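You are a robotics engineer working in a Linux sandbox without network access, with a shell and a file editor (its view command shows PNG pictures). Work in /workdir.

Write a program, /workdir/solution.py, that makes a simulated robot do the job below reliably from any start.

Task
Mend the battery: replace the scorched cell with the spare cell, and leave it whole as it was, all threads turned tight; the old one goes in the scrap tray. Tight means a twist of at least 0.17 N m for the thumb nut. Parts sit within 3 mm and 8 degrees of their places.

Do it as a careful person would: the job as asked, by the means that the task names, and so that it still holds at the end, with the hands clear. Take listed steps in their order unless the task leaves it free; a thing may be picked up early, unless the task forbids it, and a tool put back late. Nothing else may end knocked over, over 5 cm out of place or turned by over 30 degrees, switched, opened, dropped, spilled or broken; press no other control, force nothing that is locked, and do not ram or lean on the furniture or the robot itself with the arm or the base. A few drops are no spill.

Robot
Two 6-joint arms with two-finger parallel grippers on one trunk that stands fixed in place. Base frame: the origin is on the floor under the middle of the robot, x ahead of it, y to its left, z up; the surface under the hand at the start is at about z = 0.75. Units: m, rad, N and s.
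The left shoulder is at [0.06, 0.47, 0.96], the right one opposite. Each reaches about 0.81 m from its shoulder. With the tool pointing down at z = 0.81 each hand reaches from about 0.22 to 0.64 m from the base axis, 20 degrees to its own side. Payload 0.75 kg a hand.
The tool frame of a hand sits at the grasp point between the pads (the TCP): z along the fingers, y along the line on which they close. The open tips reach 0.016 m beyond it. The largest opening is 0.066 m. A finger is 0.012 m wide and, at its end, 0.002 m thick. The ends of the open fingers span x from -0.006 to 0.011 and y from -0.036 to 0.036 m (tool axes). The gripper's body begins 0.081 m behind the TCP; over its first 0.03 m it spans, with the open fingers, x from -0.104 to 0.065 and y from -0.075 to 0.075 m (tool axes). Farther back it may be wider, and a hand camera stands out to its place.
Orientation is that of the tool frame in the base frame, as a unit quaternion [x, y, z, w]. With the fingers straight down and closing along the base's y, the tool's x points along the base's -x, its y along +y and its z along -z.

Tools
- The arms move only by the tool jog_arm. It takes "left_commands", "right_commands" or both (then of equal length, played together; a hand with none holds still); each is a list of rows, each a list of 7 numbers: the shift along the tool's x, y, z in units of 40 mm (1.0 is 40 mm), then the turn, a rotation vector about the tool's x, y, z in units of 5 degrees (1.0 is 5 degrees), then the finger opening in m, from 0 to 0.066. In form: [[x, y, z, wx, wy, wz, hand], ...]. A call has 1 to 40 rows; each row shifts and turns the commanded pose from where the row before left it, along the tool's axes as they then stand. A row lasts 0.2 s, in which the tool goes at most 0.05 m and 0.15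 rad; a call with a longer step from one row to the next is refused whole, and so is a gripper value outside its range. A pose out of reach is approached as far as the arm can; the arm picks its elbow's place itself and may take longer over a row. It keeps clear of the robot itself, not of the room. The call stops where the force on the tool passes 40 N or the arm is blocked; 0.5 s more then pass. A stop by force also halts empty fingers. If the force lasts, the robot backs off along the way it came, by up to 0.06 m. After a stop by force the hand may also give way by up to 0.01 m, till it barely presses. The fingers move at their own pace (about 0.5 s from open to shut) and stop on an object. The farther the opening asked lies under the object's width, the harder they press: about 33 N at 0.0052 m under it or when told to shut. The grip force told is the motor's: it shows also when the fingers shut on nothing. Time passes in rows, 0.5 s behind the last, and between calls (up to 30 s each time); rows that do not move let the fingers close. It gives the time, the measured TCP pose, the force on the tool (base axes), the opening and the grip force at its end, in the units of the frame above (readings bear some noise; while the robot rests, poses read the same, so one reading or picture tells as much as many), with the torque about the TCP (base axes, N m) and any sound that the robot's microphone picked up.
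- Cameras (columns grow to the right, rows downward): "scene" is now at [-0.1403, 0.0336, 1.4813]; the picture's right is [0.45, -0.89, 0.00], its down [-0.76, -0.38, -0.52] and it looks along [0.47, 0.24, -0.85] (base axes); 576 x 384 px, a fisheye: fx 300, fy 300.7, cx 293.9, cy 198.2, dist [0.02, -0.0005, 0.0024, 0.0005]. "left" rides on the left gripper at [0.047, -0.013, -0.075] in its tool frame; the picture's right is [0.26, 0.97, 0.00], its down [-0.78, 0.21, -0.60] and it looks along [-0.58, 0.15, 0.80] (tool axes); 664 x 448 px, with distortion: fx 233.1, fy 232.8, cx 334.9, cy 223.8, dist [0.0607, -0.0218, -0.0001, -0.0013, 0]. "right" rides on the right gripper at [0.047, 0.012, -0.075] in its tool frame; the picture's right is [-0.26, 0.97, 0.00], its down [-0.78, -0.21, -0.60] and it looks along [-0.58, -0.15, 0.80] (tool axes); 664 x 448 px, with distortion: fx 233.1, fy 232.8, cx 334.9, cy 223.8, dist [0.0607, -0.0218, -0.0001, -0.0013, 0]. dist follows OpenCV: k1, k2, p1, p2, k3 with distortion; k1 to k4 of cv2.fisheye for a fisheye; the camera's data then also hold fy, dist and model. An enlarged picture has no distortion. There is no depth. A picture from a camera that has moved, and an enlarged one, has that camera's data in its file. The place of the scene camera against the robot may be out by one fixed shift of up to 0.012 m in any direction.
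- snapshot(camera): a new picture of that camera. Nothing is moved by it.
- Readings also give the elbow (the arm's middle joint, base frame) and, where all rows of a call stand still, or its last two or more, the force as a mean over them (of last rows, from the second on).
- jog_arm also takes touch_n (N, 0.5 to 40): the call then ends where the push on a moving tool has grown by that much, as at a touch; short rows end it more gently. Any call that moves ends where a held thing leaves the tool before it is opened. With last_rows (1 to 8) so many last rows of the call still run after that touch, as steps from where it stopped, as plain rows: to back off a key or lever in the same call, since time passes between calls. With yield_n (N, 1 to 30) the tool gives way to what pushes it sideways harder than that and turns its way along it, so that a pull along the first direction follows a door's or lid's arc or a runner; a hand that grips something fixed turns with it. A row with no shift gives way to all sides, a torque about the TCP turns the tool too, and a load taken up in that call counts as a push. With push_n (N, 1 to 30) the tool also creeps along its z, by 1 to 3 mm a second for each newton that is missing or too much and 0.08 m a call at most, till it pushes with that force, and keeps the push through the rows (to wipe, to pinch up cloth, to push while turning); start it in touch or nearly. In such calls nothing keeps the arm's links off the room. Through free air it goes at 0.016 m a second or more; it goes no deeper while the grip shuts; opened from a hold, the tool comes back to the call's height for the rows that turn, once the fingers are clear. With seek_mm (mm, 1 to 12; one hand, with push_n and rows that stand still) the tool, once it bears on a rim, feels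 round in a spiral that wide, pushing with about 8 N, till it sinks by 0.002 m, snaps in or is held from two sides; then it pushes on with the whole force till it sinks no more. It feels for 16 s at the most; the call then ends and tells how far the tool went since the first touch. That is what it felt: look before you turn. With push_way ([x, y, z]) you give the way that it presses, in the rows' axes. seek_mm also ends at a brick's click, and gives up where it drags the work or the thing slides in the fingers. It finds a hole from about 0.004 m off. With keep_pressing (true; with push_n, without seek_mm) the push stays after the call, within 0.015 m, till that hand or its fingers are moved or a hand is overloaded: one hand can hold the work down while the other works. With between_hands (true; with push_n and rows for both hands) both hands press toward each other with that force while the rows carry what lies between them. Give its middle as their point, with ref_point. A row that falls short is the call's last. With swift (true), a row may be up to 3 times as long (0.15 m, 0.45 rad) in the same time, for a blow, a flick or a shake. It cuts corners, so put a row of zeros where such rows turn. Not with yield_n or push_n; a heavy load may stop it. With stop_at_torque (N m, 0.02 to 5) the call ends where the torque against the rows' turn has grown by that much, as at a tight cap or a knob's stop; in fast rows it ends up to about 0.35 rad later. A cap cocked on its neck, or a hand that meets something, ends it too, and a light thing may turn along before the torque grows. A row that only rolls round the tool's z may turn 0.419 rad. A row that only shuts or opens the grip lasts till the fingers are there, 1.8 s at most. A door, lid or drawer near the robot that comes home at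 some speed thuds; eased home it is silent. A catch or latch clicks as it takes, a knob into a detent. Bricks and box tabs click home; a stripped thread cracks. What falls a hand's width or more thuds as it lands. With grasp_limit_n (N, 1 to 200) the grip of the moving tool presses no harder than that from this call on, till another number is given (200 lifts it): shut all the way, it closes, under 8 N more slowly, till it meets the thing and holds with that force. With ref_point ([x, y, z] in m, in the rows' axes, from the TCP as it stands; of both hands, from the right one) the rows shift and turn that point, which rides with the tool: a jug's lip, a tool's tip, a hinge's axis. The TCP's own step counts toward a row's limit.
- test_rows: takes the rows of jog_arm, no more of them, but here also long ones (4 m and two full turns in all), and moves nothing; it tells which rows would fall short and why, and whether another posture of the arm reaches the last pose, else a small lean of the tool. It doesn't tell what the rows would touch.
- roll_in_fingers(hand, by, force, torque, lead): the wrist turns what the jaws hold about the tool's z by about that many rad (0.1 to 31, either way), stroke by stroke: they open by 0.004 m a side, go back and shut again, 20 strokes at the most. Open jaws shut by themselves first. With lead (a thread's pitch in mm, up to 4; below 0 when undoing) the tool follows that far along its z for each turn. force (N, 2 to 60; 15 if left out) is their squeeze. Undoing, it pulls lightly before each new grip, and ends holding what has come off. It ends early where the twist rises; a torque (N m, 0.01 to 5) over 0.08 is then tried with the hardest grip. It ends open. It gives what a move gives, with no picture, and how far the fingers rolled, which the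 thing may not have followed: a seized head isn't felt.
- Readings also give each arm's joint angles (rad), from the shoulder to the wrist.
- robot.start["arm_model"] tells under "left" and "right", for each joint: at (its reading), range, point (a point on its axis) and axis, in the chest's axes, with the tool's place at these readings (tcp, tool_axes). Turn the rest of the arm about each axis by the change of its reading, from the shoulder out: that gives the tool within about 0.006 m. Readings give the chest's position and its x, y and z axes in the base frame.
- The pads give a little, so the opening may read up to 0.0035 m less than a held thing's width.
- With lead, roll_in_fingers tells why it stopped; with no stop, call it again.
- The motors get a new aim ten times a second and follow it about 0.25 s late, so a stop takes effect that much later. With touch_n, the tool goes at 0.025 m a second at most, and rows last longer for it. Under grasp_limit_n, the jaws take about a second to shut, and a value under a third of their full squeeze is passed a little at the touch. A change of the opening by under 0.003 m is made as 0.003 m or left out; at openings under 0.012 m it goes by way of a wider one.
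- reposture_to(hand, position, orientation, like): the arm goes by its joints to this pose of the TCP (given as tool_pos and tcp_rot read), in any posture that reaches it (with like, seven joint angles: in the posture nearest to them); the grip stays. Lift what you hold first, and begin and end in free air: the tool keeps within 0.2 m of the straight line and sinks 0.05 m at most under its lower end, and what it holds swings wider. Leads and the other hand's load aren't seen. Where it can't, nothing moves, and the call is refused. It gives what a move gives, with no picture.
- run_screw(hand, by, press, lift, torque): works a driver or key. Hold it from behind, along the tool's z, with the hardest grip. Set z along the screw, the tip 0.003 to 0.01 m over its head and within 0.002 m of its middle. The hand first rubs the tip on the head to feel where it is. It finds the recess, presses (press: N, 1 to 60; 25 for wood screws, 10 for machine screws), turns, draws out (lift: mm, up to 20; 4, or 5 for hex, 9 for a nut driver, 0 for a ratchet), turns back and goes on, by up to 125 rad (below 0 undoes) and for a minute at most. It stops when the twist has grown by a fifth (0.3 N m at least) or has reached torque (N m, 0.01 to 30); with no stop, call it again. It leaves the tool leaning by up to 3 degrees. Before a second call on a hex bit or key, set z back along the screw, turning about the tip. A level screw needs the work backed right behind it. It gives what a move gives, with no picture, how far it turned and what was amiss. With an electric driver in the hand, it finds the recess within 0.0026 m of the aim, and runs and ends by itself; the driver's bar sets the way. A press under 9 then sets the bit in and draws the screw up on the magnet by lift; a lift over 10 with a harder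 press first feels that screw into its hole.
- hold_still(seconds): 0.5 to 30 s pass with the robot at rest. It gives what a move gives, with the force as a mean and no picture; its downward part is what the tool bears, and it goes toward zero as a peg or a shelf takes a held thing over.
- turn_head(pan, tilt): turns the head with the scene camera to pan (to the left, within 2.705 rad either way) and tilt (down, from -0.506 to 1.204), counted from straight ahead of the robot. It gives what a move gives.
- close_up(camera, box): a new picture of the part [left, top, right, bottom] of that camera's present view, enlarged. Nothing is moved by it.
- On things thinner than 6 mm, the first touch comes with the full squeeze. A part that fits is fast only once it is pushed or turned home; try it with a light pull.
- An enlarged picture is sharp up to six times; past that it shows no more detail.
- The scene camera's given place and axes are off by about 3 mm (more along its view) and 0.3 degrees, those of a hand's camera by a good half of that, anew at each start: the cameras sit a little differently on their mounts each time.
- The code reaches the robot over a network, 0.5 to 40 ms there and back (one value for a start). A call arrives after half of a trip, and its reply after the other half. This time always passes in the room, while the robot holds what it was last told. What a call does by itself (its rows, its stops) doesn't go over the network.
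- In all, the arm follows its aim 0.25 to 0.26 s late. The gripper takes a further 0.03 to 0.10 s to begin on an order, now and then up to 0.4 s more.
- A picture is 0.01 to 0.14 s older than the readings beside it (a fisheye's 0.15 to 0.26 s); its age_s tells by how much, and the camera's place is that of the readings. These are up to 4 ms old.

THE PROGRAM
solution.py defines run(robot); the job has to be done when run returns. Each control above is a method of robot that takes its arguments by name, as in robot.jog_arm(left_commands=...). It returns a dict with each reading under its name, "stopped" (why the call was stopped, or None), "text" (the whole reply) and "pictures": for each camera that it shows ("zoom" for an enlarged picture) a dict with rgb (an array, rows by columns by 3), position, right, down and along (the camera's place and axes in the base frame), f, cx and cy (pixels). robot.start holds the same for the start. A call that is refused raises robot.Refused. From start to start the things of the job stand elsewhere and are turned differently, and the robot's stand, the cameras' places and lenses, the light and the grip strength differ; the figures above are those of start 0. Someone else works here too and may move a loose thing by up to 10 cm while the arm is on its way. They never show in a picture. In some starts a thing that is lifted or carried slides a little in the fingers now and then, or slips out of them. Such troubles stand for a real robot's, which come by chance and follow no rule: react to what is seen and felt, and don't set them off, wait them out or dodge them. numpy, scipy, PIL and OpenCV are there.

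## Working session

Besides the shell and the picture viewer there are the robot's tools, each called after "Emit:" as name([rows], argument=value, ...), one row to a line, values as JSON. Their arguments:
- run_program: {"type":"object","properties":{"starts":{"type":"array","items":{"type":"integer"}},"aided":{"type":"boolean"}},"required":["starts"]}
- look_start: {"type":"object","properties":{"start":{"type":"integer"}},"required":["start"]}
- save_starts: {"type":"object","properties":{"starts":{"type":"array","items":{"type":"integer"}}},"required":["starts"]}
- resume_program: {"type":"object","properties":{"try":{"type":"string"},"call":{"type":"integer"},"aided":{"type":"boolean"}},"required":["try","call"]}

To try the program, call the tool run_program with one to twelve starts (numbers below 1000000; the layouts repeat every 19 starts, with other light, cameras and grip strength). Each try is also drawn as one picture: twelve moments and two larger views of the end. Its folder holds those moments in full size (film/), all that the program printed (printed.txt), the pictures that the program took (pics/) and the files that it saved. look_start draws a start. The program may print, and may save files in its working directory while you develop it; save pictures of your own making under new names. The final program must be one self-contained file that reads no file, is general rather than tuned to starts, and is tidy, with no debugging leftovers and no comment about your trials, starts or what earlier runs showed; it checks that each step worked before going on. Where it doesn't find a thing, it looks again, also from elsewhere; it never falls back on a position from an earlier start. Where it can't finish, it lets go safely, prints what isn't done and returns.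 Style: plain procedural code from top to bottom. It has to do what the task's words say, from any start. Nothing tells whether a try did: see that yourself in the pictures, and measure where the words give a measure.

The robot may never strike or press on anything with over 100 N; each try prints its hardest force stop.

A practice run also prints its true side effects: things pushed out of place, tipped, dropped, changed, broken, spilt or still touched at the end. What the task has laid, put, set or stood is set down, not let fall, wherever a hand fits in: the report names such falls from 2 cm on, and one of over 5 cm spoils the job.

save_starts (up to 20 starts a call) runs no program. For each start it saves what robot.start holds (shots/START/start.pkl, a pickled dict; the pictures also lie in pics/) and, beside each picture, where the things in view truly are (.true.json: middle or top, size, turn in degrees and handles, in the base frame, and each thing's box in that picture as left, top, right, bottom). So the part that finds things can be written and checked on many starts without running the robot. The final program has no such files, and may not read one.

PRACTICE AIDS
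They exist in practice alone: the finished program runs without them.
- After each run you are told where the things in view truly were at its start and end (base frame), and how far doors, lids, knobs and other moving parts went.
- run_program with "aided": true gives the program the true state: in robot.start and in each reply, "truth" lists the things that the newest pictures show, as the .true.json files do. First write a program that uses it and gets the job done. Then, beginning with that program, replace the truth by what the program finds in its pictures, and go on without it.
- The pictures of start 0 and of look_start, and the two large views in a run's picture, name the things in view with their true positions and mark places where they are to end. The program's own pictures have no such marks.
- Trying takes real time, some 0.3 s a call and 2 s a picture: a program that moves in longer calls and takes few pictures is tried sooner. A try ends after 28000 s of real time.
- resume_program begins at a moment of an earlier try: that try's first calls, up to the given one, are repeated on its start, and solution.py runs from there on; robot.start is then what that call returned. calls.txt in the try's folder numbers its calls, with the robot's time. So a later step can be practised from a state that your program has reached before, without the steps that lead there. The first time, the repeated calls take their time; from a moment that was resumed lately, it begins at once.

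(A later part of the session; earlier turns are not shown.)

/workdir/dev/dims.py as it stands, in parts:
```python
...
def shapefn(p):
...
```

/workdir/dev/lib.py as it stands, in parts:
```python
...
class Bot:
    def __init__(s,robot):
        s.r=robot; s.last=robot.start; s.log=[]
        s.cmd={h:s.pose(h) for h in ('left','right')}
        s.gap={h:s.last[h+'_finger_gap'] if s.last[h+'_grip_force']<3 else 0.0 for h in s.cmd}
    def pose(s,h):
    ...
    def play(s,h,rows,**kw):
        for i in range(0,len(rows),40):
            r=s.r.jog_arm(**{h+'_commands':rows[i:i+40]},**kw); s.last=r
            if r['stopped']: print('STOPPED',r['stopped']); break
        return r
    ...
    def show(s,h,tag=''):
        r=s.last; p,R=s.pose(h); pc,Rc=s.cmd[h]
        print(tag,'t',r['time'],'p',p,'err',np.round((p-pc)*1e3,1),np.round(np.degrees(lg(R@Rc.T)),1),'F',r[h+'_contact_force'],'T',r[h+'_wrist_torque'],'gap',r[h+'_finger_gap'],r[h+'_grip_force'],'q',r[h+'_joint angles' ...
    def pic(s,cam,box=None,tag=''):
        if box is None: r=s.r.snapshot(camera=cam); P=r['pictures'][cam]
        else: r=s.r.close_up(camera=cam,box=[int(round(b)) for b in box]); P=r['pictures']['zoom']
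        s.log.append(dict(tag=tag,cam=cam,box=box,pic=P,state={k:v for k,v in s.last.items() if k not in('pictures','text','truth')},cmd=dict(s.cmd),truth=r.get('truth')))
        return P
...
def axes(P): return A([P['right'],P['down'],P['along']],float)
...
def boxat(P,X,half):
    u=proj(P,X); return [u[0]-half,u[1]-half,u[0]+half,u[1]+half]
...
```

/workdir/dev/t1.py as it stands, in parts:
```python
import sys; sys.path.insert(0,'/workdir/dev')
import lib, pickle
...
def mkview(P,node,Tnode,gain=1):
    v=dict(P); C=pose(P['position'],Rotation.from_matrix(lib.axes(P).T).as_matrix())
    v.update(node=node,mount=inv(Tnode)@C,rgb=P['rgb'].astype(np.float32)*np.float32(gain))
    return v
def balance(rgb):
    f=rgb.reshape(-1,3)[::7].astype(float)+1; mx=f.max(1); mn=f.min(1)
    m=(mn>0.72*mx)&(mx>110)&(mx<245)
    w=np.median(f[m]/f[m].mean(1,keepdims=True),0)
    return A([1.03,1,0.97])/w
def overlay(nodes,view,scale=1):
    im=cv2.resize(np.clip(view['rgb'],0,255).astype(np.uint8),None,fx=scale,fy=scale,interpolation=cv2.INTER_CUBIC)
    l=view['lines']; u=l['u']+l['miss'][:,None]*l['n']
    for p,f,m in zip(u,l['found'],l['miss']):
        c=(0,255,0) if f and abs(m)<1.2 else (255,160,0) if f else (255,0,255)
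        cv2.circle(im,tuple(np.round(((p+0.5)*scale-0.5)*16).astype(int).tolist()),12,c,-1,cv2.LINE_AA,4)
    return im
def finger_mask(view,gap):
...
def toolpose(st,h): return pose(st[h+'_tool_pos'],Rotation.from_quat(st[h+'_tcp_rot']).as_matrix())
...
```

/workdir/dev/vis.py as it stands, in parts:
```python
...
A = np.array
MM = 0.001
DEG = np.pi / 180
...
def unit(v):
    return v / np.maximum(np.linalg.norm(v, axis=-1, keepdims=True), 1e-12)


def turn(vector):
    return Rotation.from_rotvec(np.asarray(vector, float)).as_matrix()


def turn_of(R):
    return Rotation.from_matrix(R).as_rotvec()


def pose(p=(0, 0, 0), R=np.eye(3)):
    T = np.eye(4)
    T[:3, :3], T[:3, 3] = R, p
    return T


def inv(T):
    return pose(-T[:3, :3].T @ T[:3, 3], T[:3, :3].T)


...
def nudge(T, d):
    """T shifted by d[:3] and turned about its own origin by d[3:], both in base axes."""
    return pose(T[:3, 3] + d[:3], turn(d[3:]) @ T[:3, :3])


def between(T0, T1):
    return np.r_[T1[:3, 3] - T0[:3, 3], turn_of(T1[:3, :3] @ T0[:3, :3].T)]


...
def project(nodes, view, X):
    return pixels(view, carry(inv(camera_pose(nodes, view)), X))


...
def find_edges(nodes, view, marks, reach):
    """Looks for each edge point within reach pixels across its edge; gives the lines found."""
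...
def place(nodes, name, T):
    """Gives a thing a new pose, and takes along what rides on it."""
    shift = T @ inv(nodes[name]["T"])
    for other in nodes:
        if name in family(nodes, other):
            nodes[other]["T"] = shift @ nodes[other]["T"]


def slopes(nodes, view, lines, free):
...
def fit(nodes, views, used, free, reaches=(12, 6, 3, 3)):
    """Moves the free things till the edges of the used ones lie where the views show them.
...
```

View /workdir/pics/z.png

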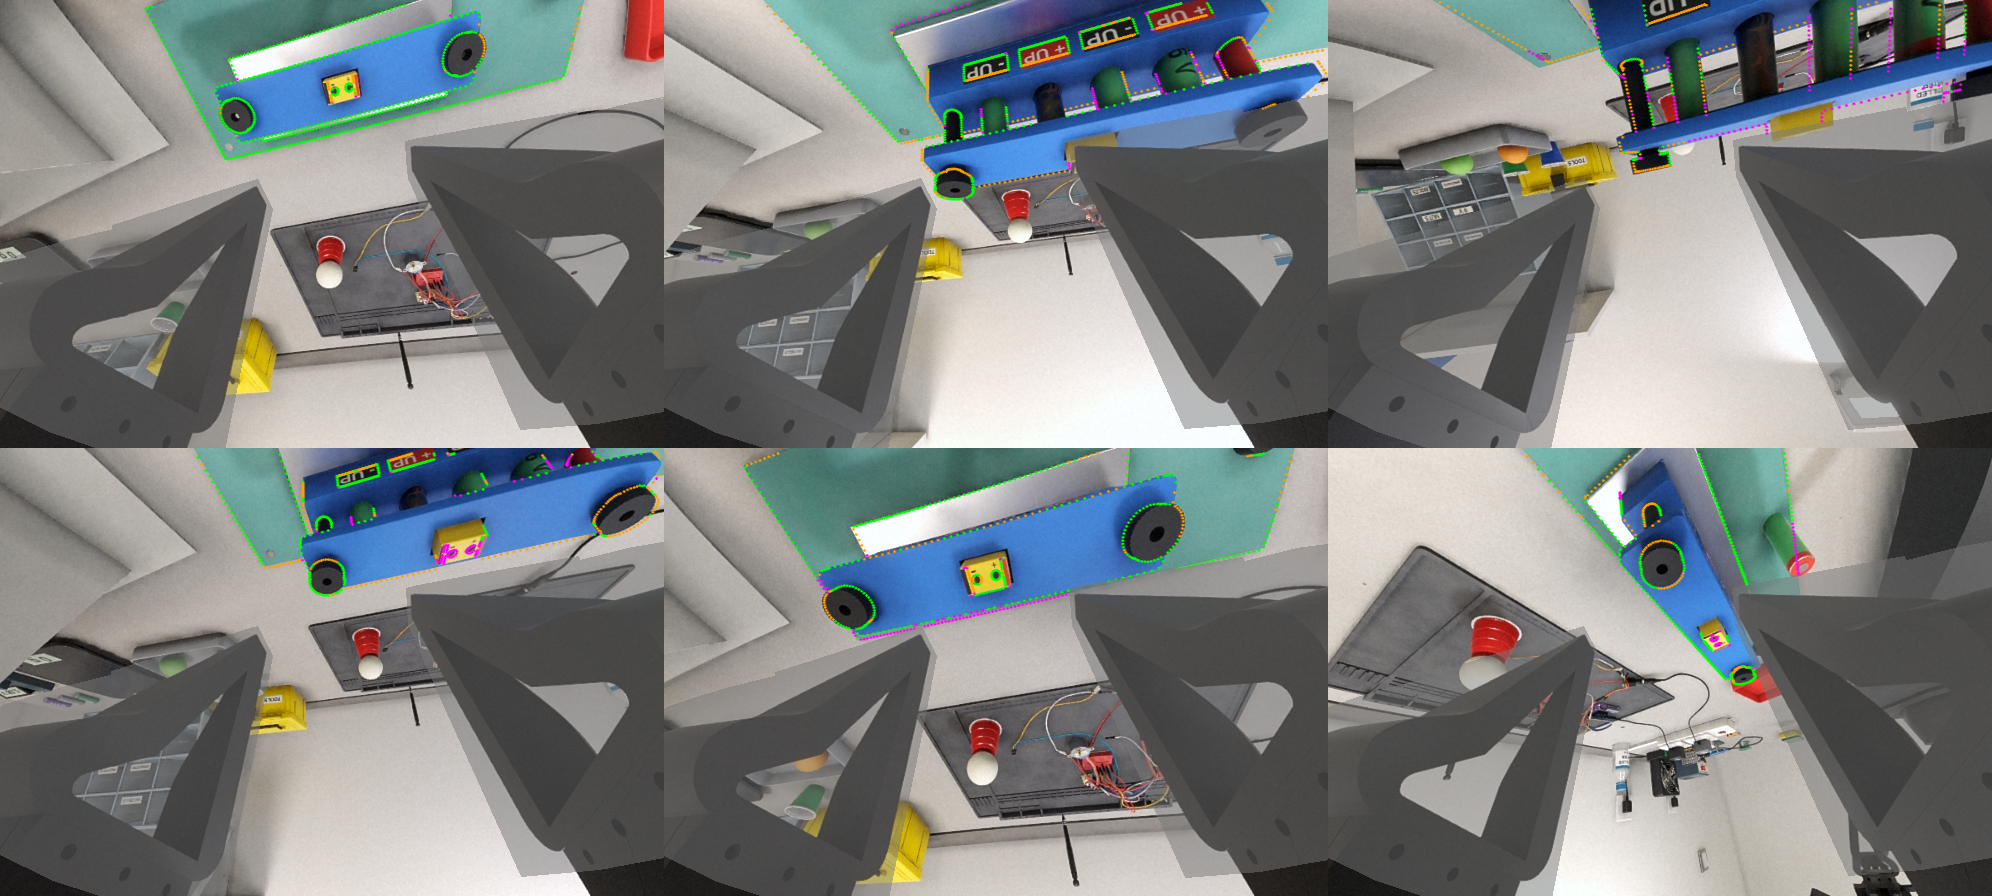

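```bash
cd /workdir; python3 - <<'EOF'
s=open('dev/vis.py').read()
s=s.replace('''            nodes[other]["T"] = shift @ nodes[other]["T"]
''','''            moved = shift @ nodes[other]["T"]
            u, _, v = np.linalg.svd(moved[:3, :3])
            nodes[other]["T"] = pose(moved[:3, 3], u @ v)
''')
open('dev/vis.py','w').write(s)
EOF
python3 dev/dims.py
```

```text
16 [np.int64(5681), 9563]
12 [np.int64(7477), 9595]
12 [np.int64(8081), 9654]
10 [np.int64(8105), 9622]
8 [np.int64(8104), 9617]
6 [np.int64(8144), 9662]
4 [np.int64(8130), 9657]
3 [np.int64(8153), 9675]
3 [np.int64(8143), 9682]
mx=74.58(0.03), my=199.44(0.07), mox=-0.06(0.04), moy=0.41(0.07), rr=13.86(0.07), rz=14.20(0.31), rx=-10.10(0.12), ry=164.81(0.11), px=41.31(0.04), py=109.13(0.08), pz=7.46(0.24), bx=20.05(0.02), by=97.82(0.04), bz=37.80(0.06), post=6.88(0.02), ly=14.97(0.02), l0=17.94(0.06), l1=33.69(0.05), cell=7.93(0.03), cx=21.93(0.02), cy=100.69(0.04), c0=77.24(0.07), c1=84.90(0.06), wx=9.54(0.02), wy=14.61(0.03), kx=7.88(0.03), ky=12.66(0.05), kz=97.14(0.07), dr=2.61(0.02), dy=5.99(0.03), sx=6.98(0.04), sw=1.23(0.02), sy=11.62(0.02), hub=8.68(0.13), n0=4.01(0.06), nr=12.36(0.01), n1=12.81(0.06)
scene [ 5.2   1.48 -4.4  -0.06 -0.09 -0.09]
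right [ 3.82 -5.68  0.63 -0.81  1.27  1.75]
right [ 6.49 -7.67  0.59 -2.22 -0.08  0.27]
right [ 7.92 -6.41  4.35 -2.16 -1.43 -0.62]
right [ 5.63 -7.    0.06 -2.1   0.46  0.53]
right [ 3.66 -5.23  0.91 -0.97  1.14  1.67]
right [ 1.34 -2.44 -0.68 -0.54  0.55  1.7 ]
right [ 3.32 -6.6   0.9  -1.11  1.42  1.69]
```

```bash
cd /workdir; cat > dev/fing.py <<'EOF'
import sys; sys.path.insert(0,'/workdir/dev')
from t1 import *
from scipy.optimize import least_squares
# corner points of the +y finger, y from the inner face
K=A([[8.5,0,16],[-1.5,0,16],[-9,0,-30],[14,14,-8]],float)
E=[(0,1,.15,.85,8),(1,2,.05,.95,20),(0,3,.1,.95,20)]
def marks(K,gap):
    X=[];T=[]
    for s in (1,-1):
        P=(K*MM+[0,gap/2,0])*[1,s,1]
        for a,b,w0,w1,n in E:
            w=np.linspace(w0,w1,n)[:,None]; X.append(P[a]*(1-w)+P[b]*w); T.append(np.tile(unit(P[b]-P[a]),(n,1)))
    return np.concatenate(X),np.concatenate(T)
V=[]
def add(P,st,h):
    T=toolpose(st,h); v=mkview(P,'h',T,balance(P['rgb'])); v['gap']=st[h+'_finger_gap']; v['h']=h; V.append(v); return v
for s in range(19):
    d=pickle.load(open(f'/workdir/shots/{s}/start.pkl','rb'))
    for h in ('left','right'): add(d['pictures'][h],d,h)['g']=len(V)
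L=pickle.load(open('/workdir/runs/004_start1/log.pkl','rb'))
for i in (27,30): add(L[i]['pic'],L[i]['state'],'right')['g']=3
for h in ('left','right'):
    M=A([v['mount'][:3,3] for v in V if v['h']==h])*1e3; print(h,M.mean(0),M.std(0))
D=np.zeros((len(V),6))
for reach in (10,6,3,3):
    Ls=[]
    for v in V:
        X,T=marks(K,v['gap']); nodes={'h':dict(T=nudge(np.eye(4),D[v['g']]*np.repeat([MM,DEG],3)))}
        eye=v['mount'][:3,3]; ac=unit(np.cross(X-eye,T))
        inside=np.c_[np.full(len(X),0.003),np.sign(X[:,1])*(v['gap']/2+0.004),np.full(len(X),-0.005)]
        ac*=np.sign(np.sum(ac*(X-inside),1))[:,None]
        Ls.append(find_edges(nodes,v,dict(X=X,along=T,across=ac,before=np.full(len(X),6),after=np.full(len(X),0)),reach))
    K0=K.copy()
    def res(x):
        k=x[:12].reshape(4,3); d=x[12:].reshape(-1,6); r=[]
        for v,l in zip(V,Ls):
            nodes={'h':dict(T=nudge(np.eye(4),d[v['g']]*np.repeat([MM,DEG],3)))}
            r.append((np.sum((project(nodes,v,marks(k,v['gap'])[0])-l['u'])*l['n'],1)*l['found'])*2)
        return np.concatenate(r+[(d/[1,1,1,.15,.15,.15]).ravel(),(k-K0).ravel()*0.05,[(k[2,2]+30)*10,(k[3,2]+8)*10]])
    o=least_squares(res,np.r_[K.ravel(),D.ravel()],loss='soft_l1',max_nfev=8)
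    K=o.x[:12].reshape(4,3); D=o.x[12:].reshape(-1,6)
    r=res(o.x)[:96*len(V)].reshape(len(V),-1)/2; f=A([l['found'] for l in Ls])
    print(K.ravel(),f.mean(),np.sqrt(np.mean(r[f]**2)),np.median(abs(r[f])))
print(D[:38].std(0),D[0:38:2].mean(0),D[1:38:2].mean(0)); print(D[:8])
print(np.round((r*f)[1:38:2].sum(0)/(f[1:38:2].sum(0)+1e-9),1)); print(np.round(r[-1],1))
for h in ('left','right'):
    M=A([(nudge(np.eye(4),D[v['g']]*np.repeat([MM,DEG],3))@v['mount'])[:3,3] for v in V if v['h']==h])*1e3; print(h,M.mean(0),M.std(0))
EOF
python3 dev/fing.py
```

```text
left [ 47.15 -12.68 -75.07] [0.59 0.54 0.18]
right [ 47.18  12.48 -75.98] [0.23 0.18 0.15]
[  9.17   0.23  16.17  -1.01   0.1   15.77 -14.98   3.23 -29.89  13.42  12.87  -8.16] 0.9765625 1.643235248775042 0.15456368563369227
[  8.61   0.61  16.97  -1.33   0.23  15.99 -17.3    4.43 -30.    13.67  11.41  -8.  ] 0.9729166666666667 0.7066070213193241 0.08614034009208207
[  8.62   0.61  16.93  -1.31   0.23  15.96 -17.37   4.48 -30.    13.59  11.64  -8.  ] 0.9684895833333333 0.4069552412496305 0.08271248908820077
[  8.63   0.6   16.91  -1.3    0.22  15.95 -17.34   4.46 -30.    13.6   11.61  -8.  ] 0.96796875 0.3966686960073025 0.08301118020553643
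[1.38 1.4  1.58 0.08 0.08 0.22] [ 0.36  0.5  -0.67 -0.03  0.03 -0.18] [-0.36 -0.19  0.18 -0.06 -0.02  0.18]
[[-0.75  1.83 -1.58  0.04  0.08 -0.37]
 [-1.49 -1.22  1.41  0.01 -0.06  0.19]
 [-0.52  0.53 -4.56 -0.02 -0.02 -0.11]
 [-1.19 -0.01 -1.15 -0.1  -0.09  0.35]
 [ 1.44 -2.44 -0.11 -0.19  0.11  0.03]
 [ 0.55 -2.   -1.72 -0.04  0.09 -0.04]
 [-0.77  0.07  1.26 -0.12  0.23 -0.13]
 [-1.07 -0.79  0.4  -0.03 -0.02  0.35]]
[-0.1 -0.  -0.1 -0.1 -0.1 -0.  -0.  -0.  -0.2  0.  -0.3 -0.2 -0.2  0.   0.   0.   0.1  0.1  0.  -0.   0.   0.1  0.1 -0.1 -0.2 -0.4 -0.1 -0.3 -0.2 -0.1 -0.2 -0.   0.  -0.  -0.  -0.1 -0.1 -0.1 -0.
 -0.  -0.  -0.  -0.1 -0.   0.   0.   0.1 -0.1  0.1  0.1  0.1  0.1  0.   0.  -0.   0.  -0.  -0.1 -0.  -0.1 -0.   0.   0.  -0.  -0.2 -0.  -0.  -0.2 -0.2 -0.  -0.1 -0.1  0.  -0.2 -0.2 -0.   0.1  0.1
  0.1  0.1  0.   0.   0.   0.   0.  -0.  -0.  -0.   0.   0.   0.  -0.1 -0.  -0.1 -0.1 -0.4]
[-0.9 -0.8 -0.8 -1.  -1.  -0.9 -0.9 -0.8 -0.4 -0.5 -0.5 -0.4 -0.   0.1  0.1  0.6  0.7  0.1  0.1 -0.1  0.  -0.6  0.4  0.2  0.3  0.4  1.5  0.4 -0.4 -0.5 -0.4 -0.3 -0.2 -0.2 -0.2 -0.2 -0.2 -0.2 -0.4
 -0.3 -0.3 -0.3 -0.2 -0.2 -0.1 -0.1 -0.  -0.  -0.6 -0.6 -0.4 -0.3 -0.3 -0.3 -0.3 -0.2 -0.1 -0.2 -0.1  0.  -0.2 -0.   0.1  0.   0.2  0.2  0.3  0.3  0.1  0.3  0.2  0.4  0.3 -1.4  0.8  0.4  0.1  0.
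 -0.  -0.  -0.  -0.2  0.  -0.  -0.  -0.   0.   0.  -0.1  0.  -0.  -0.  -0.  -0.   0.1 -0.1]
left [ 47.42 -12.37 -75.76] [1.41 1.28 1.79]
right [ 46.74  12.38 -75.91] [1.26 1.01 1.07]
```

```bash
cd /workdir; cat > dev/ex.py <<'EOF'
import sys; sys.path.insert(0,'/workdir/dev')
import lib, pickle, dims
from vis import *
from t1 import balance, overlay, finger_mask, toolpose
np.set_printoptions(precision=2,suppress=True,linewidth=200)
U=np.repeat([MM,DEG],3)
PAR=dict(mx=74.7,my=199.7,mox=0,moy=0,rr=14,rz=14,rx=-10,ry=165,px=41.4,py=109.4,pz=7.7,bx=20,by=97.9,bz=37.9,post=6.9,ly=15,l0=18,l1=33.8,cell=8.6,cx=21.9,cy=100.8,c0=77.2,c1=84.9,wx=9.5,wy=14.6,kx=7.9,ky=12.7,kz=97.1,dr=2.6,dy=6,sx=7,sw=1.25,sy=11.6,hub=8.7,n0=4,nr=12.36,n1=12.9)
K=A([[8.63,.6,16.91],[-1.3,.22,15.95],[-17.34,4.46,-30],[13.6,11.61,-8]])
E=[(0,1,.15,.85,8),(1,2,.05,.95,20),(0,3,.1,.95,20)]
S={}; N={}; LOG=[]; OUT=open('out.txt','w')
def say(*a): print(*a,file=OUT,flush=True)
def tool(yaw=0,tilt=0): return lib.tool(yaw,tilt)
def read(h): return toolpose(S['r'],h)
def setup(robot):
    S.update(robot=robot,r=robot.start,aim={},gap={},err={},mount={},gain={})
    for h in ('left','right'):
        S['aim'][h]=read(h); S['gap'][h]=0.066; S['err'][h]=np.zeros(6); N[h]=dict(T=read(h)); S['mount'][h]=None
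def world(x,y):
    sh=dims.shapefn(PAR); T=pose([x,y,0.756])
    N.update(mat=dict(T=pose([x-0.02,y+0.03,0.756]),shape=sh['mat']),holder=dict(T=T,shape=sh['holder']),cover=dict(T=T,shape=sh['cover'],on='holder'),board=dict(T=T,shape=sh['board'],on='holder'),
        nut0=dict(T=T@pose([0,0.088,0.085]),shape=sh['nut0'],on='holder'),nut1=dict(T=T@pose([0,-0.088,0.085]),shape=sh['nut1'],on='holder'))
def took(r):
    S['r']=r
    for h in ('left','right'): place(N,h,nudge(read(h),S['err'][h]))
    if r['stopped']: say('STOPPED',r['stopped'])
    return r
def rows(h,T,step=0.03,n=None):
    T0=S['aim'][h]; dp=T[:3,3]-T0[:3,3]; w=turn_of(T0[:3,:3].T@T[:3,:3])
    n=n or int(max(1,np.ceil(np.linalg.norm(dp)/step),np.ceil(np.linalg.norm(w)/0.14)))
    S['aim'][h]=T
    return [[*map(float,(T0[:3,:3]@turn(w*i/n)).T@dp/n/0.04),*map(float,w/n/(5*DEG)),float(S['gap'][h])] for i in range(n)]
def play(h,rw,still=1,**kw):
    rw=rw+[[0]*6+[float(S['gap'][h])]]*still
    for i in range(0,len(rw),40):
        r=took(S['robot'].jog_arm(**{h+'_commands':rw[i:i+40]},**kw))
        if r['stopped']: break
    return r
def go(h,T,gap=None,step=0.03,lift=0,**kw):
    if gap is not None: S['gap'][h]=gap
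    return play(h,rows(h,nudge(T,-S['err'][h]+[0,0,lift,0,0,0]),step),**kw)
def shift(h,d,step=0.01,gap=None,**kw):
    if gap is not None: S['gap'][h]=gap
    return play(h,rows(h,nudge(S['aim'][h],A(list(d)+[0]*(6-len(d)))),step),**kw)
def settle(h,T,tol=(0.5,1,0.6),tries=8,gain=0.8):
    for k in range(tries):
        d=between(N[h]['T'],T)
        say('   settle',d/U)
        if np.linalg.norm(d[:2])<tol[0]*MM and abs(d[2])<tol[1]*MM and np.linalg.norm(d[3:])<tol[2]*DEG: break
        shift(h,d*gain)
def show(h,tag=''):
    r=S['r']; say(tag,'t',r['time'],'true',N[h]['T'][:3,3]*1e3,'lag',between(S['aim'][h],read(h))/U,'F',r[h+'_contact_force'],'T',r[h+'_wrist_torque'],'gap',r[h+'_finger_gap'],r[h+'_grip_force'],r['stopped'])
def extra(r): return [l for l in r['text'].split('\n') if not l.startswith(('left_','right_','chest','head','time','right joints','left joints'))]
def pic(cam,box=None,tag=''):
    if box is None: r=S['robot'].snapshot(camera=cam); P=r['pictures'][cam]
    else: r=S['robot'].close_up(camera=cam,box=[int(round(b)) for b in box]); P=r['pictures']['zoom']
    S['truth']=r.get('truth')
    if cam not in S['gain']: S['gain'][cam]=balance(S['robot'].start['pictures'][cam]['rgb'] if cam in S['robot'].start['pictures'] else P['rgb'])
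    v=dict(P,node=cam,rgb=P['rgb'].astype(np.float32)*np.float32(S['gain'][cam]))
    C=pose(P['position'],Rotation.from_matrix(lib.axes(P).T).as_matrix())
    if cam=='scene':
        N.setdefault('scene',dict(T=C)); v['mount']=np.eye(4)
    else:
        if S['mount'][cam] is None: v['mount']=inv(read(cam))@C; S['mount'][cam]=calibrate(v,S['r'][cam+'_finger_gap'])
        v['mount']=S['mount'][cam]; v['free']=finger_mask(v,S['r'][cam+'_finger_gap'])
    LOG.append(dict(tag=tag,cam=cam,box=box,pic=P,state={k:x for k,x in S['r'].items() if k not in('pictures','text','truth')},truth=r.get('truth'),mount=v['mount'],gain=S['gain'][cam],poses={n:N[n]['T'] for n in N}))
    return v
def calibrate(v,gap):
    X=[];T=[]
    for s in (1,-1):
        P=(K*MM+[0,gap/2,0])*[1,s,1]
        for a,b,w0,w1,n in E:
            w=np.linspace(w0,w1,n)[:,None]; X.append(P[a]*(1-w)+P[b]*w); T.append(np.tile(unit(P[b]-P[a]),(n,1)))
    X,T=np.concatenate(X),np.concatenate(T); ac=unit(np.cross(X-v['mount'][:3,3],T))
    ac*=np.sign(np.sum(ac*(X-np.c_[np.full(len(X),0.003),np.sign(X[:,1])*(gap/2+0.004),np.full(len(X),-0.005)]),1))[:,None]
    n={'c':dict(T=v['mount']),'f':dict(T=np.eye(4))}; w=dict(v,node='c',mount=np.eye(4))
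    for reach in (14,8,3,3):
        l=find_edges(n,w,dict(X=X,along=T,across=ac,before=np.full(len(X),6),after=np.full(len(X),0),owner=A(['f']*len(X)),local=X),reach)
        for width in np.geomspace(reach,0.4,6):
            m,J,_=slopes(n,w,l,['c']); wt=4*l['found']/(1+(m/width)**2)**2; W=np.diag((A([1.5,1.5,1.5,.15,.15,.15])*U)**-2.)
            n['c']['T']=nudge(n['c']['T'],np.linalg.solve(J.T@(J*wt[:,None])+W,-J.T@(wt*m)-W@between(v['mount'],n['c']['T'])))
    say('mount',between(v['mount'],n['c']['T'])/U,np.sum(l['found']&(abs(m)<0.5)))
    return n['c']['T']
PACK=['holder','cover','board','nut0','nut1']
def look(h,used=None,free={},reaches=(12,6,3,3),tag='',zoom=[]):
    v=pic(h,tag=tag); V=[v]; used=used or ['mat']+PACK
    fr={h:[6,6,6,3,3,3],**free}
    t=fit(N,V,used,fr,reaches)
    for X,half in zoom:
        u=np.clip(project(N,v,X),[half*1.48,half],[664-half*1.48,448-half]); V.append(pic(h,[u[0]-half*1.48,u[1]-half,u[0]+half*1.48,u[1]+half],tag=tag+'z'))
    if zoom: t=fit(N,V,used,fr,(8,4,3))
    S['err'][h]=between(read(h),N[h]['T'])
    for k,x in enumerate(V):
        LOG[k-len(V)]['fitted']={n:N[n]['T'] for n in N}; cv2.imwrite(f'ov_{len(LOG)+k-len(V):03d}.jpg',overlay(N,x)[...,::-1])
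    say('look',len(LOG)-len(V),tag,'err',S['err'][h]/U,t)
    for n in free: say('     ',n,N[n]['T'][:3,3]*1e3,turn_of(N[n]['T'][:3,:3])/DEG)
def truth(*names):
    for t in S.get('truth') or []:
        if any(n in t['name'] for n in names): say('   truth',t['name'],t.get('centre'),t.get('yaw'),t.get('tilt'))
def scene(X,half=48,tag=''):
    P=S['robot'].start['pictures']['scene'] if 'sp' not in S else S['sp']
    return pic('scene',lib.boxat(P,X,half),tag)
def save(): pickle.dump(LOG,open('log.pkl','wb')); pickle.dump((N,{k:v for k,v in S.items() if k not in('robot','r')}),open('state.pkl','wb'))
def restore(robot,run):
    n,s=pickle.load(open(f'/workdir/runs/{run}/state.pkl','rb')); N.update(n); S.update(s); S.update(robot=robot,r=robot.start)
FLAT=[3,3,.01,.01,.01,3]
EOF
cat > solution.py <<'EOF'
import sys; sys.path.insert(0,'/workdir/dev')
from ex import *
def run(robot):
    setup(robot); world(0.35,-0.06); h='right'
    took(robot.turn_head(pan=-0.1,tilt=1.0))
    go('left',pose([0.3,0.3,1.02],tool()))
    go(h,pose([0.37,-0.08,0.98],tool())); look(h,reaches=(32,24,12,6,3,3))
    S['sp']=pic('scene')
    for gap in (0.045,0.03,0.012,0.04):
        shift(h,[0,0,0],gap=gap,still=3); look(h,tag=f'gap{gap}')
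    for yaw in (-40,0,40,80,120,40):
        go(h,pose([0.35,-0.148,0.90],tool(yaw))); look(h,tag=f'yaw{yaw}'); show(h)
    T=pose([0.35,-0.148,0.88],tool(40))
    go(h,T,step=0.01); settle(h,T); look(h); 
    T=pose([0.35,-0.148,0.8605],tool(40))
    settle(h,T); look(h,tag='at nut'); settle(h,T); show(h); scene([0.35,-0.148,0.85],25)
    shift(h,[0,0,0],gap=0.0,still=2); show(h,'shut'); look(h,free={'holder':FLAT},tag='gripped'); scene([0.35,-0.148,0.85],25)
    for k in range(4):
        r=took(robot.roll_in_fingers(hand=h,by=-12,lead=-1.0,force=20)); say(extra(r)); show(h,'rolled')
        look(h,free={'holder':FLAT,'nut1':[.1,.1,5,.1,.1,.1]},tag='rolled'); truth('nut','holder'); scene([0.35,-0.148,0.85],25)
        if r[h+'_grip_force']>5: break
    save()
EOF
```

```text
(no output)
```

Emit:
run_program(starts=[1], aided=true)

```text
start 1: the program ran to its end; ended at 310 s after 49 calls; force stops 0; side effects: none; picture: runs/007_start1/film.png
truly, at the start (base frame, m): spare cell middle [0.27, -0.058, 0.788], turned -102.0 degrees; contact board middle [0.35, -0.06, 0.842], turned -90.0 degrees; pack cover middle [0.35, -0.06, 0.837], turned -90.0 degrees; thumb nut middle [0.35, 0.028, 0.848], turned -90.0 degrees; thumb nut middle [0.35, -0.148, 0.848], turned -90.0 degrees; scrap top [0.348, 0.28, 0.754], turned -78.0 degrees; scrap tray middle [0.348, 0.28, 0.764], turned -78.0 degrees; repair board middle [0.33, -0.03, 0.76], turned -90.0 degrees; battery pack holder middle [0.35, -0.06, 0.801], turned -90.0 degrees; barrel power plug middle [0.52, 0.097, 0.761], turned -124.0 degrees; barrel power jack middle [0.546, 0.079, 0.76], turned -124.0 degrees; taped wire joint middle [0.541, 0.046, 0.755], turned -104.0 degrees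; motor power cord middle [0.513, 0.292, 0.758]; red spare wire middle [0.58, 0.084, 0.759]; orange extension wire middle [0.584, 0.083, 0.76]; brown extension wire middle [0.585, 0.081, 0.76]
truly, at the end (base frame, m): lithium cell middle [0.35, -0.041, 0.798], turned -90.0 degrees; spare cell middle [0.27, -0.058, 0.788], turned -102.0 degrees; lithium cell middle [0.35, -0.117, 0.798], turned -90.0 degrees; contact board middle [0.35, -0.06, 0.842], turned -90.0 degrees; pack cover middle [0.35, -0.06, 0.837], turned -90.0 degrees; thumb nut middle [0.35, 0.028, 0.848], turned -90.0 degrees; thumb nut middle [0.35, -0.148, 0.853], turned 26.0 degrees; scorched cell middle [0.35, -0.079, 0.798], turned -90.0 degrees; scrap top [0.348, 0.28, 0.754], turned -78.0 degrees; battery pack holder middle [0.35, -0.06, 0.801], turned -90.0 degrees; repair board middle [0.33, -0.03, 0.76], turned -90.0 degrees; table tennis ball middle [0.587, -0.13, 0.816], turned -90.0 degrees; small plastic cup middle [0.587, -0.13, 0.774], turned -90.0 degrees; scrap tray middle [0.348, 0.28, 0.764], turned -78.0 degrees; yellow link wire middle [0.581, -0.044, 0.755]; taped wire joint middle [0.541, 0.046, 0.755], turned -104.0 degrees
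truly, parts that move: motor shaft turns from 0 (shut) to 360 (open) degrees: 0 at the start, 0 to 0 on the way, 0 at the end
```

```bash
cd /workdir; cat runs/007_start1/out.txt | cut -c1-260
```

```text
mount [-0.96  0.16 -0.87 -0.03 -0.06  0.27] 95
look 0  err [ 3.13 -5.14  0.4  -0.92  1.41  2.03] {'mat': (152, 152), 'holder': (106, 106), 'cover': (173, 179), 'board': (79, 86), 'nut0': (60, 60), 'nut1': (60, 60)}
look 2 gap0.045 err [ 2.81 -5.19  0.18 -0.92  1.44  1.97] {'mat': (151, 151), 'holder': (106, 106), 'cover': (174, 181), 'board': (78, 86), 'nut0': (60, 60), 'nut1': (60, 60)}
look 3 gap0.03 err [ 2.94 -5.17  0.18 -0.94  1.43  1.99] {'mat': (152, 152), 'holder': (105, 106), 'cover': (172, 180), 'board': (80, 86), 'nut0': (60, 60), 'nut1': (60, 60)}
look 4 gap0.012 err [ 2.86 -5.19  0.12 -0.98  1.5   1.98] {'mat': (152, 152), 'holder': (106, 106), 'cover': (173, 180), 'board': (80, 86), 'nut0': (60, 60), 'nut1': (60, 60)}
look 5 gap0.04 err [ 2.88 -5.24  0.13 -0.95  1.42  1.98] {'mat': (152, 152), 'holder': (106, 106), 'cover': (173, 180), 'board': (81, 86), 'nut0': (60, 60), 'nut1': (60, 60)}
look 6 yaw-40 err [ 1.97 -5.05 -0.11 -1.05  1.39  1.85] {'mat': (62, 62), 'holder': (31, 32), 'cover': (38, 39), 'board': (8, 8), 'nut0': (0, 0), 'nut1': (60, 60)}
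 t 14.1 true [ 348.57 -148.15  888.79] lag [ -0.52  -0.34 -10.97  -1.01   1.22   0.29] F [7.3, 9.7, -0.9] T [-0.19, 0.13, 0.05] gap 0.0401 0.1 None
look 7 yaw0 err [ 1.69 -4.69 -0.09 -1.01  1.34  1.8 ] {'mat': (40, 40), 'holder': (254, 319), 'cover': (37, 38), 'board': (36, 39), 'nut0': (0, 0), 'nut1': (56, 56)}
 t 16.1 true [ 347.79 -148.09  890.01] lag [ -1.93  -0.45 -10.01  -0.91   1.18  -0.22] F [1.9, 3.2, -2.2] T [-0.17, 0.1, -0.01] gap 0.0401 0.0 None
look 8 yaw40 err [ 1.19 -4.85  0.11 -0.59  1.1   1.7 ] {'mat': (66, 79), 'holder': (145, 146), 'cover': (23, 23), 'board': (0, 0), 'nut0': (0, 0), 'nut1': (58, 59)}
 t 18.0 true [ 348.49 -148.45  890.81] lag [-1.01 -0.29 -9.39 -0.76  1.07 -0.17] F [1.6, 2.1, -3.1] T [-0.11, 0.12, -0.03] gap 0.0401 0.1 None
look 9 yaw80 err [ 1.85 -4.66 -0.3  -0.57  1.26  1.87] {'mat': (85, 134), 'holder': (58, 71), 'cover': (69, 72), 'board': (19, 70), 'nut0': (43, 43), 'nut1': (62, 62)}
 t 20.0 true [ 349.35 -148.36  892.2 ] lag [-1.31 -0.55 -7.39 -0.6   0.79 -0.4 ] F [-0.1, 0.3, -2.1] T [0.04, 0.03, -0.05] gap 0.0401 0.1 None
look 10 yaw120 err [ 1.74 -4.72 -0.33 -0.47  1.5   1.89] {'mat': (118, 131), 'holder': (86, 91), 'cover': (68, 70), 'board': (22, 57), 'nut0': (38, 38), 'nut1': (61, 61)}
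 t 21.9 true [ 350.04 -149.12  892.57] lag [ 0.15 -1.06 -7.4  -0.74  0.73 -0.65] F [2.7, 1.8, -2.5] T [0.02, 0.03, -0.03] gap 0.0401 0.1 None
look 11 yaw40 err [ 1.43 -5.19  0.36 -0.57  0.98  1.67] {'mat': (63, 77), 'holder': (141, 143), 'cover': (25, 25), 'board': (0, 0), 'nut0': (0, 0), 'nut1': (55, 56)}
 t 24.9 true [ 349.83 -147.99  893.36] lag [ 0.14  0.48 -7.33 -0.51  0.63  0.06] F [3.6, 3.8, -2.1] T [0.08, -0.08, 0.01] gap 0.0401 0.0 None
   settle [-1.23 -1.91 -7.36 -0.71  0.5   0.16]
   settle [-0.33 -0.61 -0.16 -0.27  0.3  -0.1 ]
   settle [ 0.17  0.09  0.44 -0.04  0.02 -0.21]
look 12  err [ 1.52 -4.82  0.13 -0.6   0.96  1.69] {'mat': (60, 74), 'holder': (154, 158), 'cover': (24, 24), 'board': (0, 0), 'nut0': (0, 0), 'nut1': (60, 61)}
   settle [  0.08  -0.28 -18.83  -0.01   0.04  -0.23]
   settle [-0.22 -0.68 -7.33 -0.01  0.04 -0.23]
   settle [ 0.08 -0.28 -1.03  0.18 -0.13  0.13]
   settle [-0.02  0.12  0.47 -0.03 -0.21  0.24]
look 13 at nut err [ 1.76 -4.67  0.19 -0.66  0.98  1.78] {'mat': (49, 65), 'holder': (135, 144), 'cover': (17, 17), 'board': (0, 0), 'nut0': (0, 0), 'nut1': (55, 56)}
   settle [-0.26 -0.03  0.41  0.03 -0.23  0.16]
 t 31.3 true [ 350.26 -147.97  860.09] lag [ 1.23  2.52  8.02  0.71 -0.36 -0.04] F [1.0, 1.0, 3.9] T [-0.19, 0.13, 0.01] gap 0.0401 0.0 None
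shut t 32.8 true [ 350.36 -147.97  859.19] lag [ 1.33  2.52  7.12  0.75 -0.47  0.18] F [2.7, 3.9, 12.7] T [-0.21, 0.22, -0.01] gap 0.0234 32.3 None
look 15 gripped err [ 1.32 -4.39  0.34 -0.82  1.02  1.71] {'mat': (77, 97), 'holder': (146, 150), 'cover': (6, 6), 'board': (0, 0), 'nut0': (0, 0), 'nut1': (18, 20)}
      holder [349.5  -59.77 756.  ] [-0.   -0.    0.29]
['fingers rolled: -5.952', 'strokes: 6']
rolled t 106.2 true [ 350.22 -146.89  864.24] lag [  1.63   3.32  12.02  -0.7    1.71 161.11] F [1.7, 1.5, -0.3] T [-0.08, 0.16, -0.05] gap 0.0659 0.0 None
look 17 rolled err [ 0.46 -5.54  0.03 -0.73  1.67  1.84] {'mat': (145, 146), 'holder': (81, 84), 'cover': (52, 57), 'board': (117, 122), 'nut0': (0, 0), 'nut1': (55, 56)}
      holder [349.03 -59.9  756.  ] [-0.    0.   -0.28]
      nut1 [ 348.59 -147.95  841.9 ] [ 0.01 -0.   -0.28]
   truth thumb nut [0.35, 0.028, 0.848] -90.0 0
   truth thumb nut [0.349, -0.148, 0.849] -114.0 0
   truth battery pack holder [0.35, -0.06, 0.801] -90.0 0
['fingers rolled: -7.348', 'strokes: 7']
rolled t 175.3 true [ 348.26 -148.34  863.33] lag [  0.53   3.02  11.42  -0.48   1.6  158.57] F [3.1, 3.2, 0.8] T [-0.13, 0.17, 0.0] gap 0.0374 0.1 None
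look 19 rolled err [ 0.81 -5.26  0.28 -0.8   1.73  1.84] {'mat': (108, 108), 'holder': (81, 84), 'cover': (48, 52), 'board': (119, 124), 'nut0': (0, 0), 'nut1': (55, 56)}
      holder [349.23 -60.07 756.  ] [-0.    0.   -0.19]
      nut1 [ 348.93 -148.16  843.01] [ 0.01 -0.   -0.19]
   truth thumb nut [0.35, 0.028, 0.848] -90.0 0
   truth thumb nut [0.35, -0.148, 0.85] -56.0 0
   truth battery pack holder [0.35, -0.06, 0.801] -90.0 0
['fingers rolled: -8.395', 'strokes: 6']
rolled t 239.4 true [ 349.11 -147.66  865.68] lag [  1.03   3.42  13.52  -0.02   1.76 157.06] F [-1.8, -4.3, -0.7] T [0.11, -0.19, 0.03] gap 0.0374 0.2 None
look 21 rolled err [ 0.65 -5.41  0.29 -0.66  1.68  1.81] {'mat': (196, 200), 'holder': (85, 90), 'cover': (49, 53), 'board': (120, 125), 'nut0': (0, 0), 'nut1': (56, 57)}
      holder [349.22 -60.21 756.  ] [-0.    0.   -0.25]
      nut1 [ 348.82 -148.33  844.27] [ 0.02 -0.   -0.24]
   truth thumb nut [0.35, 0.028, 0.848] -90.0 0
   truth thumb nut [0.35, -0.148, 0.851] 63.0 0
   truth battery pack holder [0.35, -0.06, 0.801] -90.0 0
['fingers rolled: -12.008', 'strokes: 6']
rolled t 309.9 true [ 349.35 -148.11  866.39] lag [  1.43   3.12  14.22  -0.36   1.78 151.98] F [0.6, 0.8, -0.3] T [-0.06, -0.03, 0.06] gap 0.0374 0.0 None
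look 23 rolled err [ 0.62 -5.69  0.18 -0.59  1.77  1.75] {'mat': (186, 189), 'holder': (98, 104), 'cover': (43, 47), 'board': (111, 116), 'nut0': (0, 0), 'nut1': (55, 56)}
      holder [349.25 -60.34 756.  ] [-0.    0.   -0.23]
      nut1 [ 348.88 -148.51  845.61] [ 0.02 -0.   -0.23]
   truth thumb nut [0.35, 0.028, 0.848] -90.0 0
   truth thumb nut [0.35, -0.148, 0.853] 26.0 0
   truth battery pack holder [0.35, -0.06, 0.801] -90.0 0
```

```bash
cd /workdir; cat >> dev/ex.py <<'EOF'
def relax(h,lag=-0.0035):
    shift(h,[0,0,read(h)[2,3]-lag-S['aim'][h][2,3]])
def roll(h,angle,step=0.41,dz=0,gap=None,**kw):
    if gap is not None: S['gap'][h]=gap
    n=int(np.ceil(abs(angle)/step))
    S['aim'][h]=S['aim'][h]@pose([0,0,-dz],turn([0,0,-angle]))
    r=play(h,[[0,0,-dz/n/0.04,0,0,-angle/n/(5*DEG),S['gap'][h]]]*n,**kw)
    return r
def grip(h,gap,**kw):
    S['gap'][h]=gap; return play(h,[],still=1,**kw)
def vroll(h,angle,step=0.14,dz=0,**kw):
    n=int(np.ceil(abs(angle)/step)); rw=[]
    for i in range(n): rw+=rows(h,nudge(S['aim'][h],A([0,0,dz/n,0,0,angle/n])),n=1)
    return play(h,rw,**kw)
def yawof(h): R=N[h]['T'][:3,:3]; return np.degrees(np.arctan2(-R[0,1],R[1,1]))
EOF
cat > solution.py <<'EOF'
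import sys; sys.path.insert(0,'/workdir/dev')
from ex import *
def run(robot):
    setup(robot); world(0.35,-0.06); h='right'
    took(robot.turn_head(pan=-0.1,tilt=1.0))
    go('left',pose([0.3,0.3,1.02],tool()))
    go(h,pose([0.37,-0.08,0.98],tool())); look(h,reaches=(32,24,12,6,3,3))
    S['sp']=pic('scene')
    T=pose([0.35,-0.148,0.885],tool(-90))
    go(h,T,lift=0.01,gap=0.038); look(h); settle(h,T); look(h); 
    T=pose([0.35,-0.148,0.8615],tool(-90))
    settle(h,T); look(h,tag='at nut'); settle(h,T); show(h); relax(h); show(h,'relaxed')
    grip(h,0.0); show(h,'shut'); scene([0.35,-0.148,0.85],25)
    for k in range(14):
        r=roll(h,0.02,still=2); show(h,'step %.1f'%yawof(h))
    look(h,free={'holder':FLAT,'nut1':[.1,.1,5,.1,.1,.1]},tag='rolled'); truth('nut','holder')
    for k in range(7):
        roll(h,270*DEG-(0.28 if k==0 else 0),dz=0.00075); show(h,'stroke')
        grip(h,0.036); show(h,'open')
        roll(h,-270*DEG); show(h,'back')
        look(h,free={'holder':FLAT,'nut1':[.1,.1,5,.1,.1,.1]},tag='rolled'); truth('nut','holder')
        T=pose(N['nut1']['T'][:3,3]+[0,0,0.0205],tool(-90))
        settle(h,T,tol=(0.7,1.5,1)); relax(h)
        grip(h,0.0); show(h,'shut')
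    scene([0.35,-0.148,0.85],25)
    for k in range(6):
        shift(h,[0,0,0.005]); show(h,'lift')
    look(h,used=['mat','holder','cover','board'],free={'holder':FLAT}); truth('nut','holder'); scene([0.35,-0.148,0.85],25)
    save()
EOF
```

```text
(no output)
```

Emit:
run_program(starts=[1], aided=true)

```text
start 1: the program ran to its end; ended at 128 s after 111 calls; force stops 0; side effects: bp nut1 is still touched; picture: runs/008_start1/film.png
truly, at the start (base frame, m): spare cell middle [0.27, -0.058, 0.788], turned -102.0 degrees; contact board middle [0.35, -0.06, 0.842], turned -90.0 degrees; pack cover middle [0.35, -0.06, 0.837], turned -90.0 degrees; thumb nut middle [0.35, 0.028, 0.848], turned -90.0 degrees; thumb nut middle [0.35, -0.148, 0.848], turned -90.0 degrees; scrap top [0.348, 0.28, 0.754], turned -78.0 degrees; scrap tray middle [0.348, 0.28, 0.764], turned -78.0 degrees; repair board middle [0.33, -0.03, 0.76], turned -90.0 degrees; battery pack holder middle [0.35, -0.06, 0.801], turned -90.0 degrees; barrel power plug middle [0.52, 0.097, 0.761], turned -124.0 degrees; barrel power jack middle [0.546, 0.079, 0.76], turned -124.0 degrees; taped wire joint middle [0.541, 0.046, 0.755], turned -104.0 degrees; motor power cord middle [0.513, 0.292, 0.758]; red spare wire middle [0.58, 0.084, 0.759]; orange extension wire middle [0.584, 0.083, 0.76]; brown extension wire middle [0.585, 0.081, 0.76]
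truly, at the end (base frame, m): lithium cell middle [0.349, -0.042, 0.798], turned -91.0 degrees; spare cell middle [0.27, -0.058, 0.788], turned -102.0 degrees; lithium cell middle [0.348, -0.118, 0.798], turned -91.0 degrees; contact board middle [0.349, -0.061, 0.842], turned -91.0 degrees; pack cover middle [0.349, -0.061, 0.837], turned -91.0 degrees; thumb nut middle [0.35, 0.027, 0.848], turned -91.0 degrees; thumb nut middle [0.344, -0.151, 0.876], turned -5.0 degrees; scorched cell middle [0.349, -0.08, 0.798], turned -91.0 degrees; scrap top [0.348, 0.28, 0.754], turned -78.0 degrees; battery pack holder middle [0.349, -0.061, 0.801], turned -91.0 degrees; repair board middle [0.33, -0.03, 0.76], turned -90.0 degrees; table tennis ball middle [0.587, -0.13, 0.816], turned -90.0 degrees; small plastic cup middle [0.587, -0.13, 0.774], turned -90.0 degrees; scrap tray middle [0.348, 0.28, 0.764], turned -78.0 degrees; yellow link wire middle [0.581, -0.044, 0.755]; taped wire joint middle [0.541, 0.046, 0.755], turned -104.0 degrees
```

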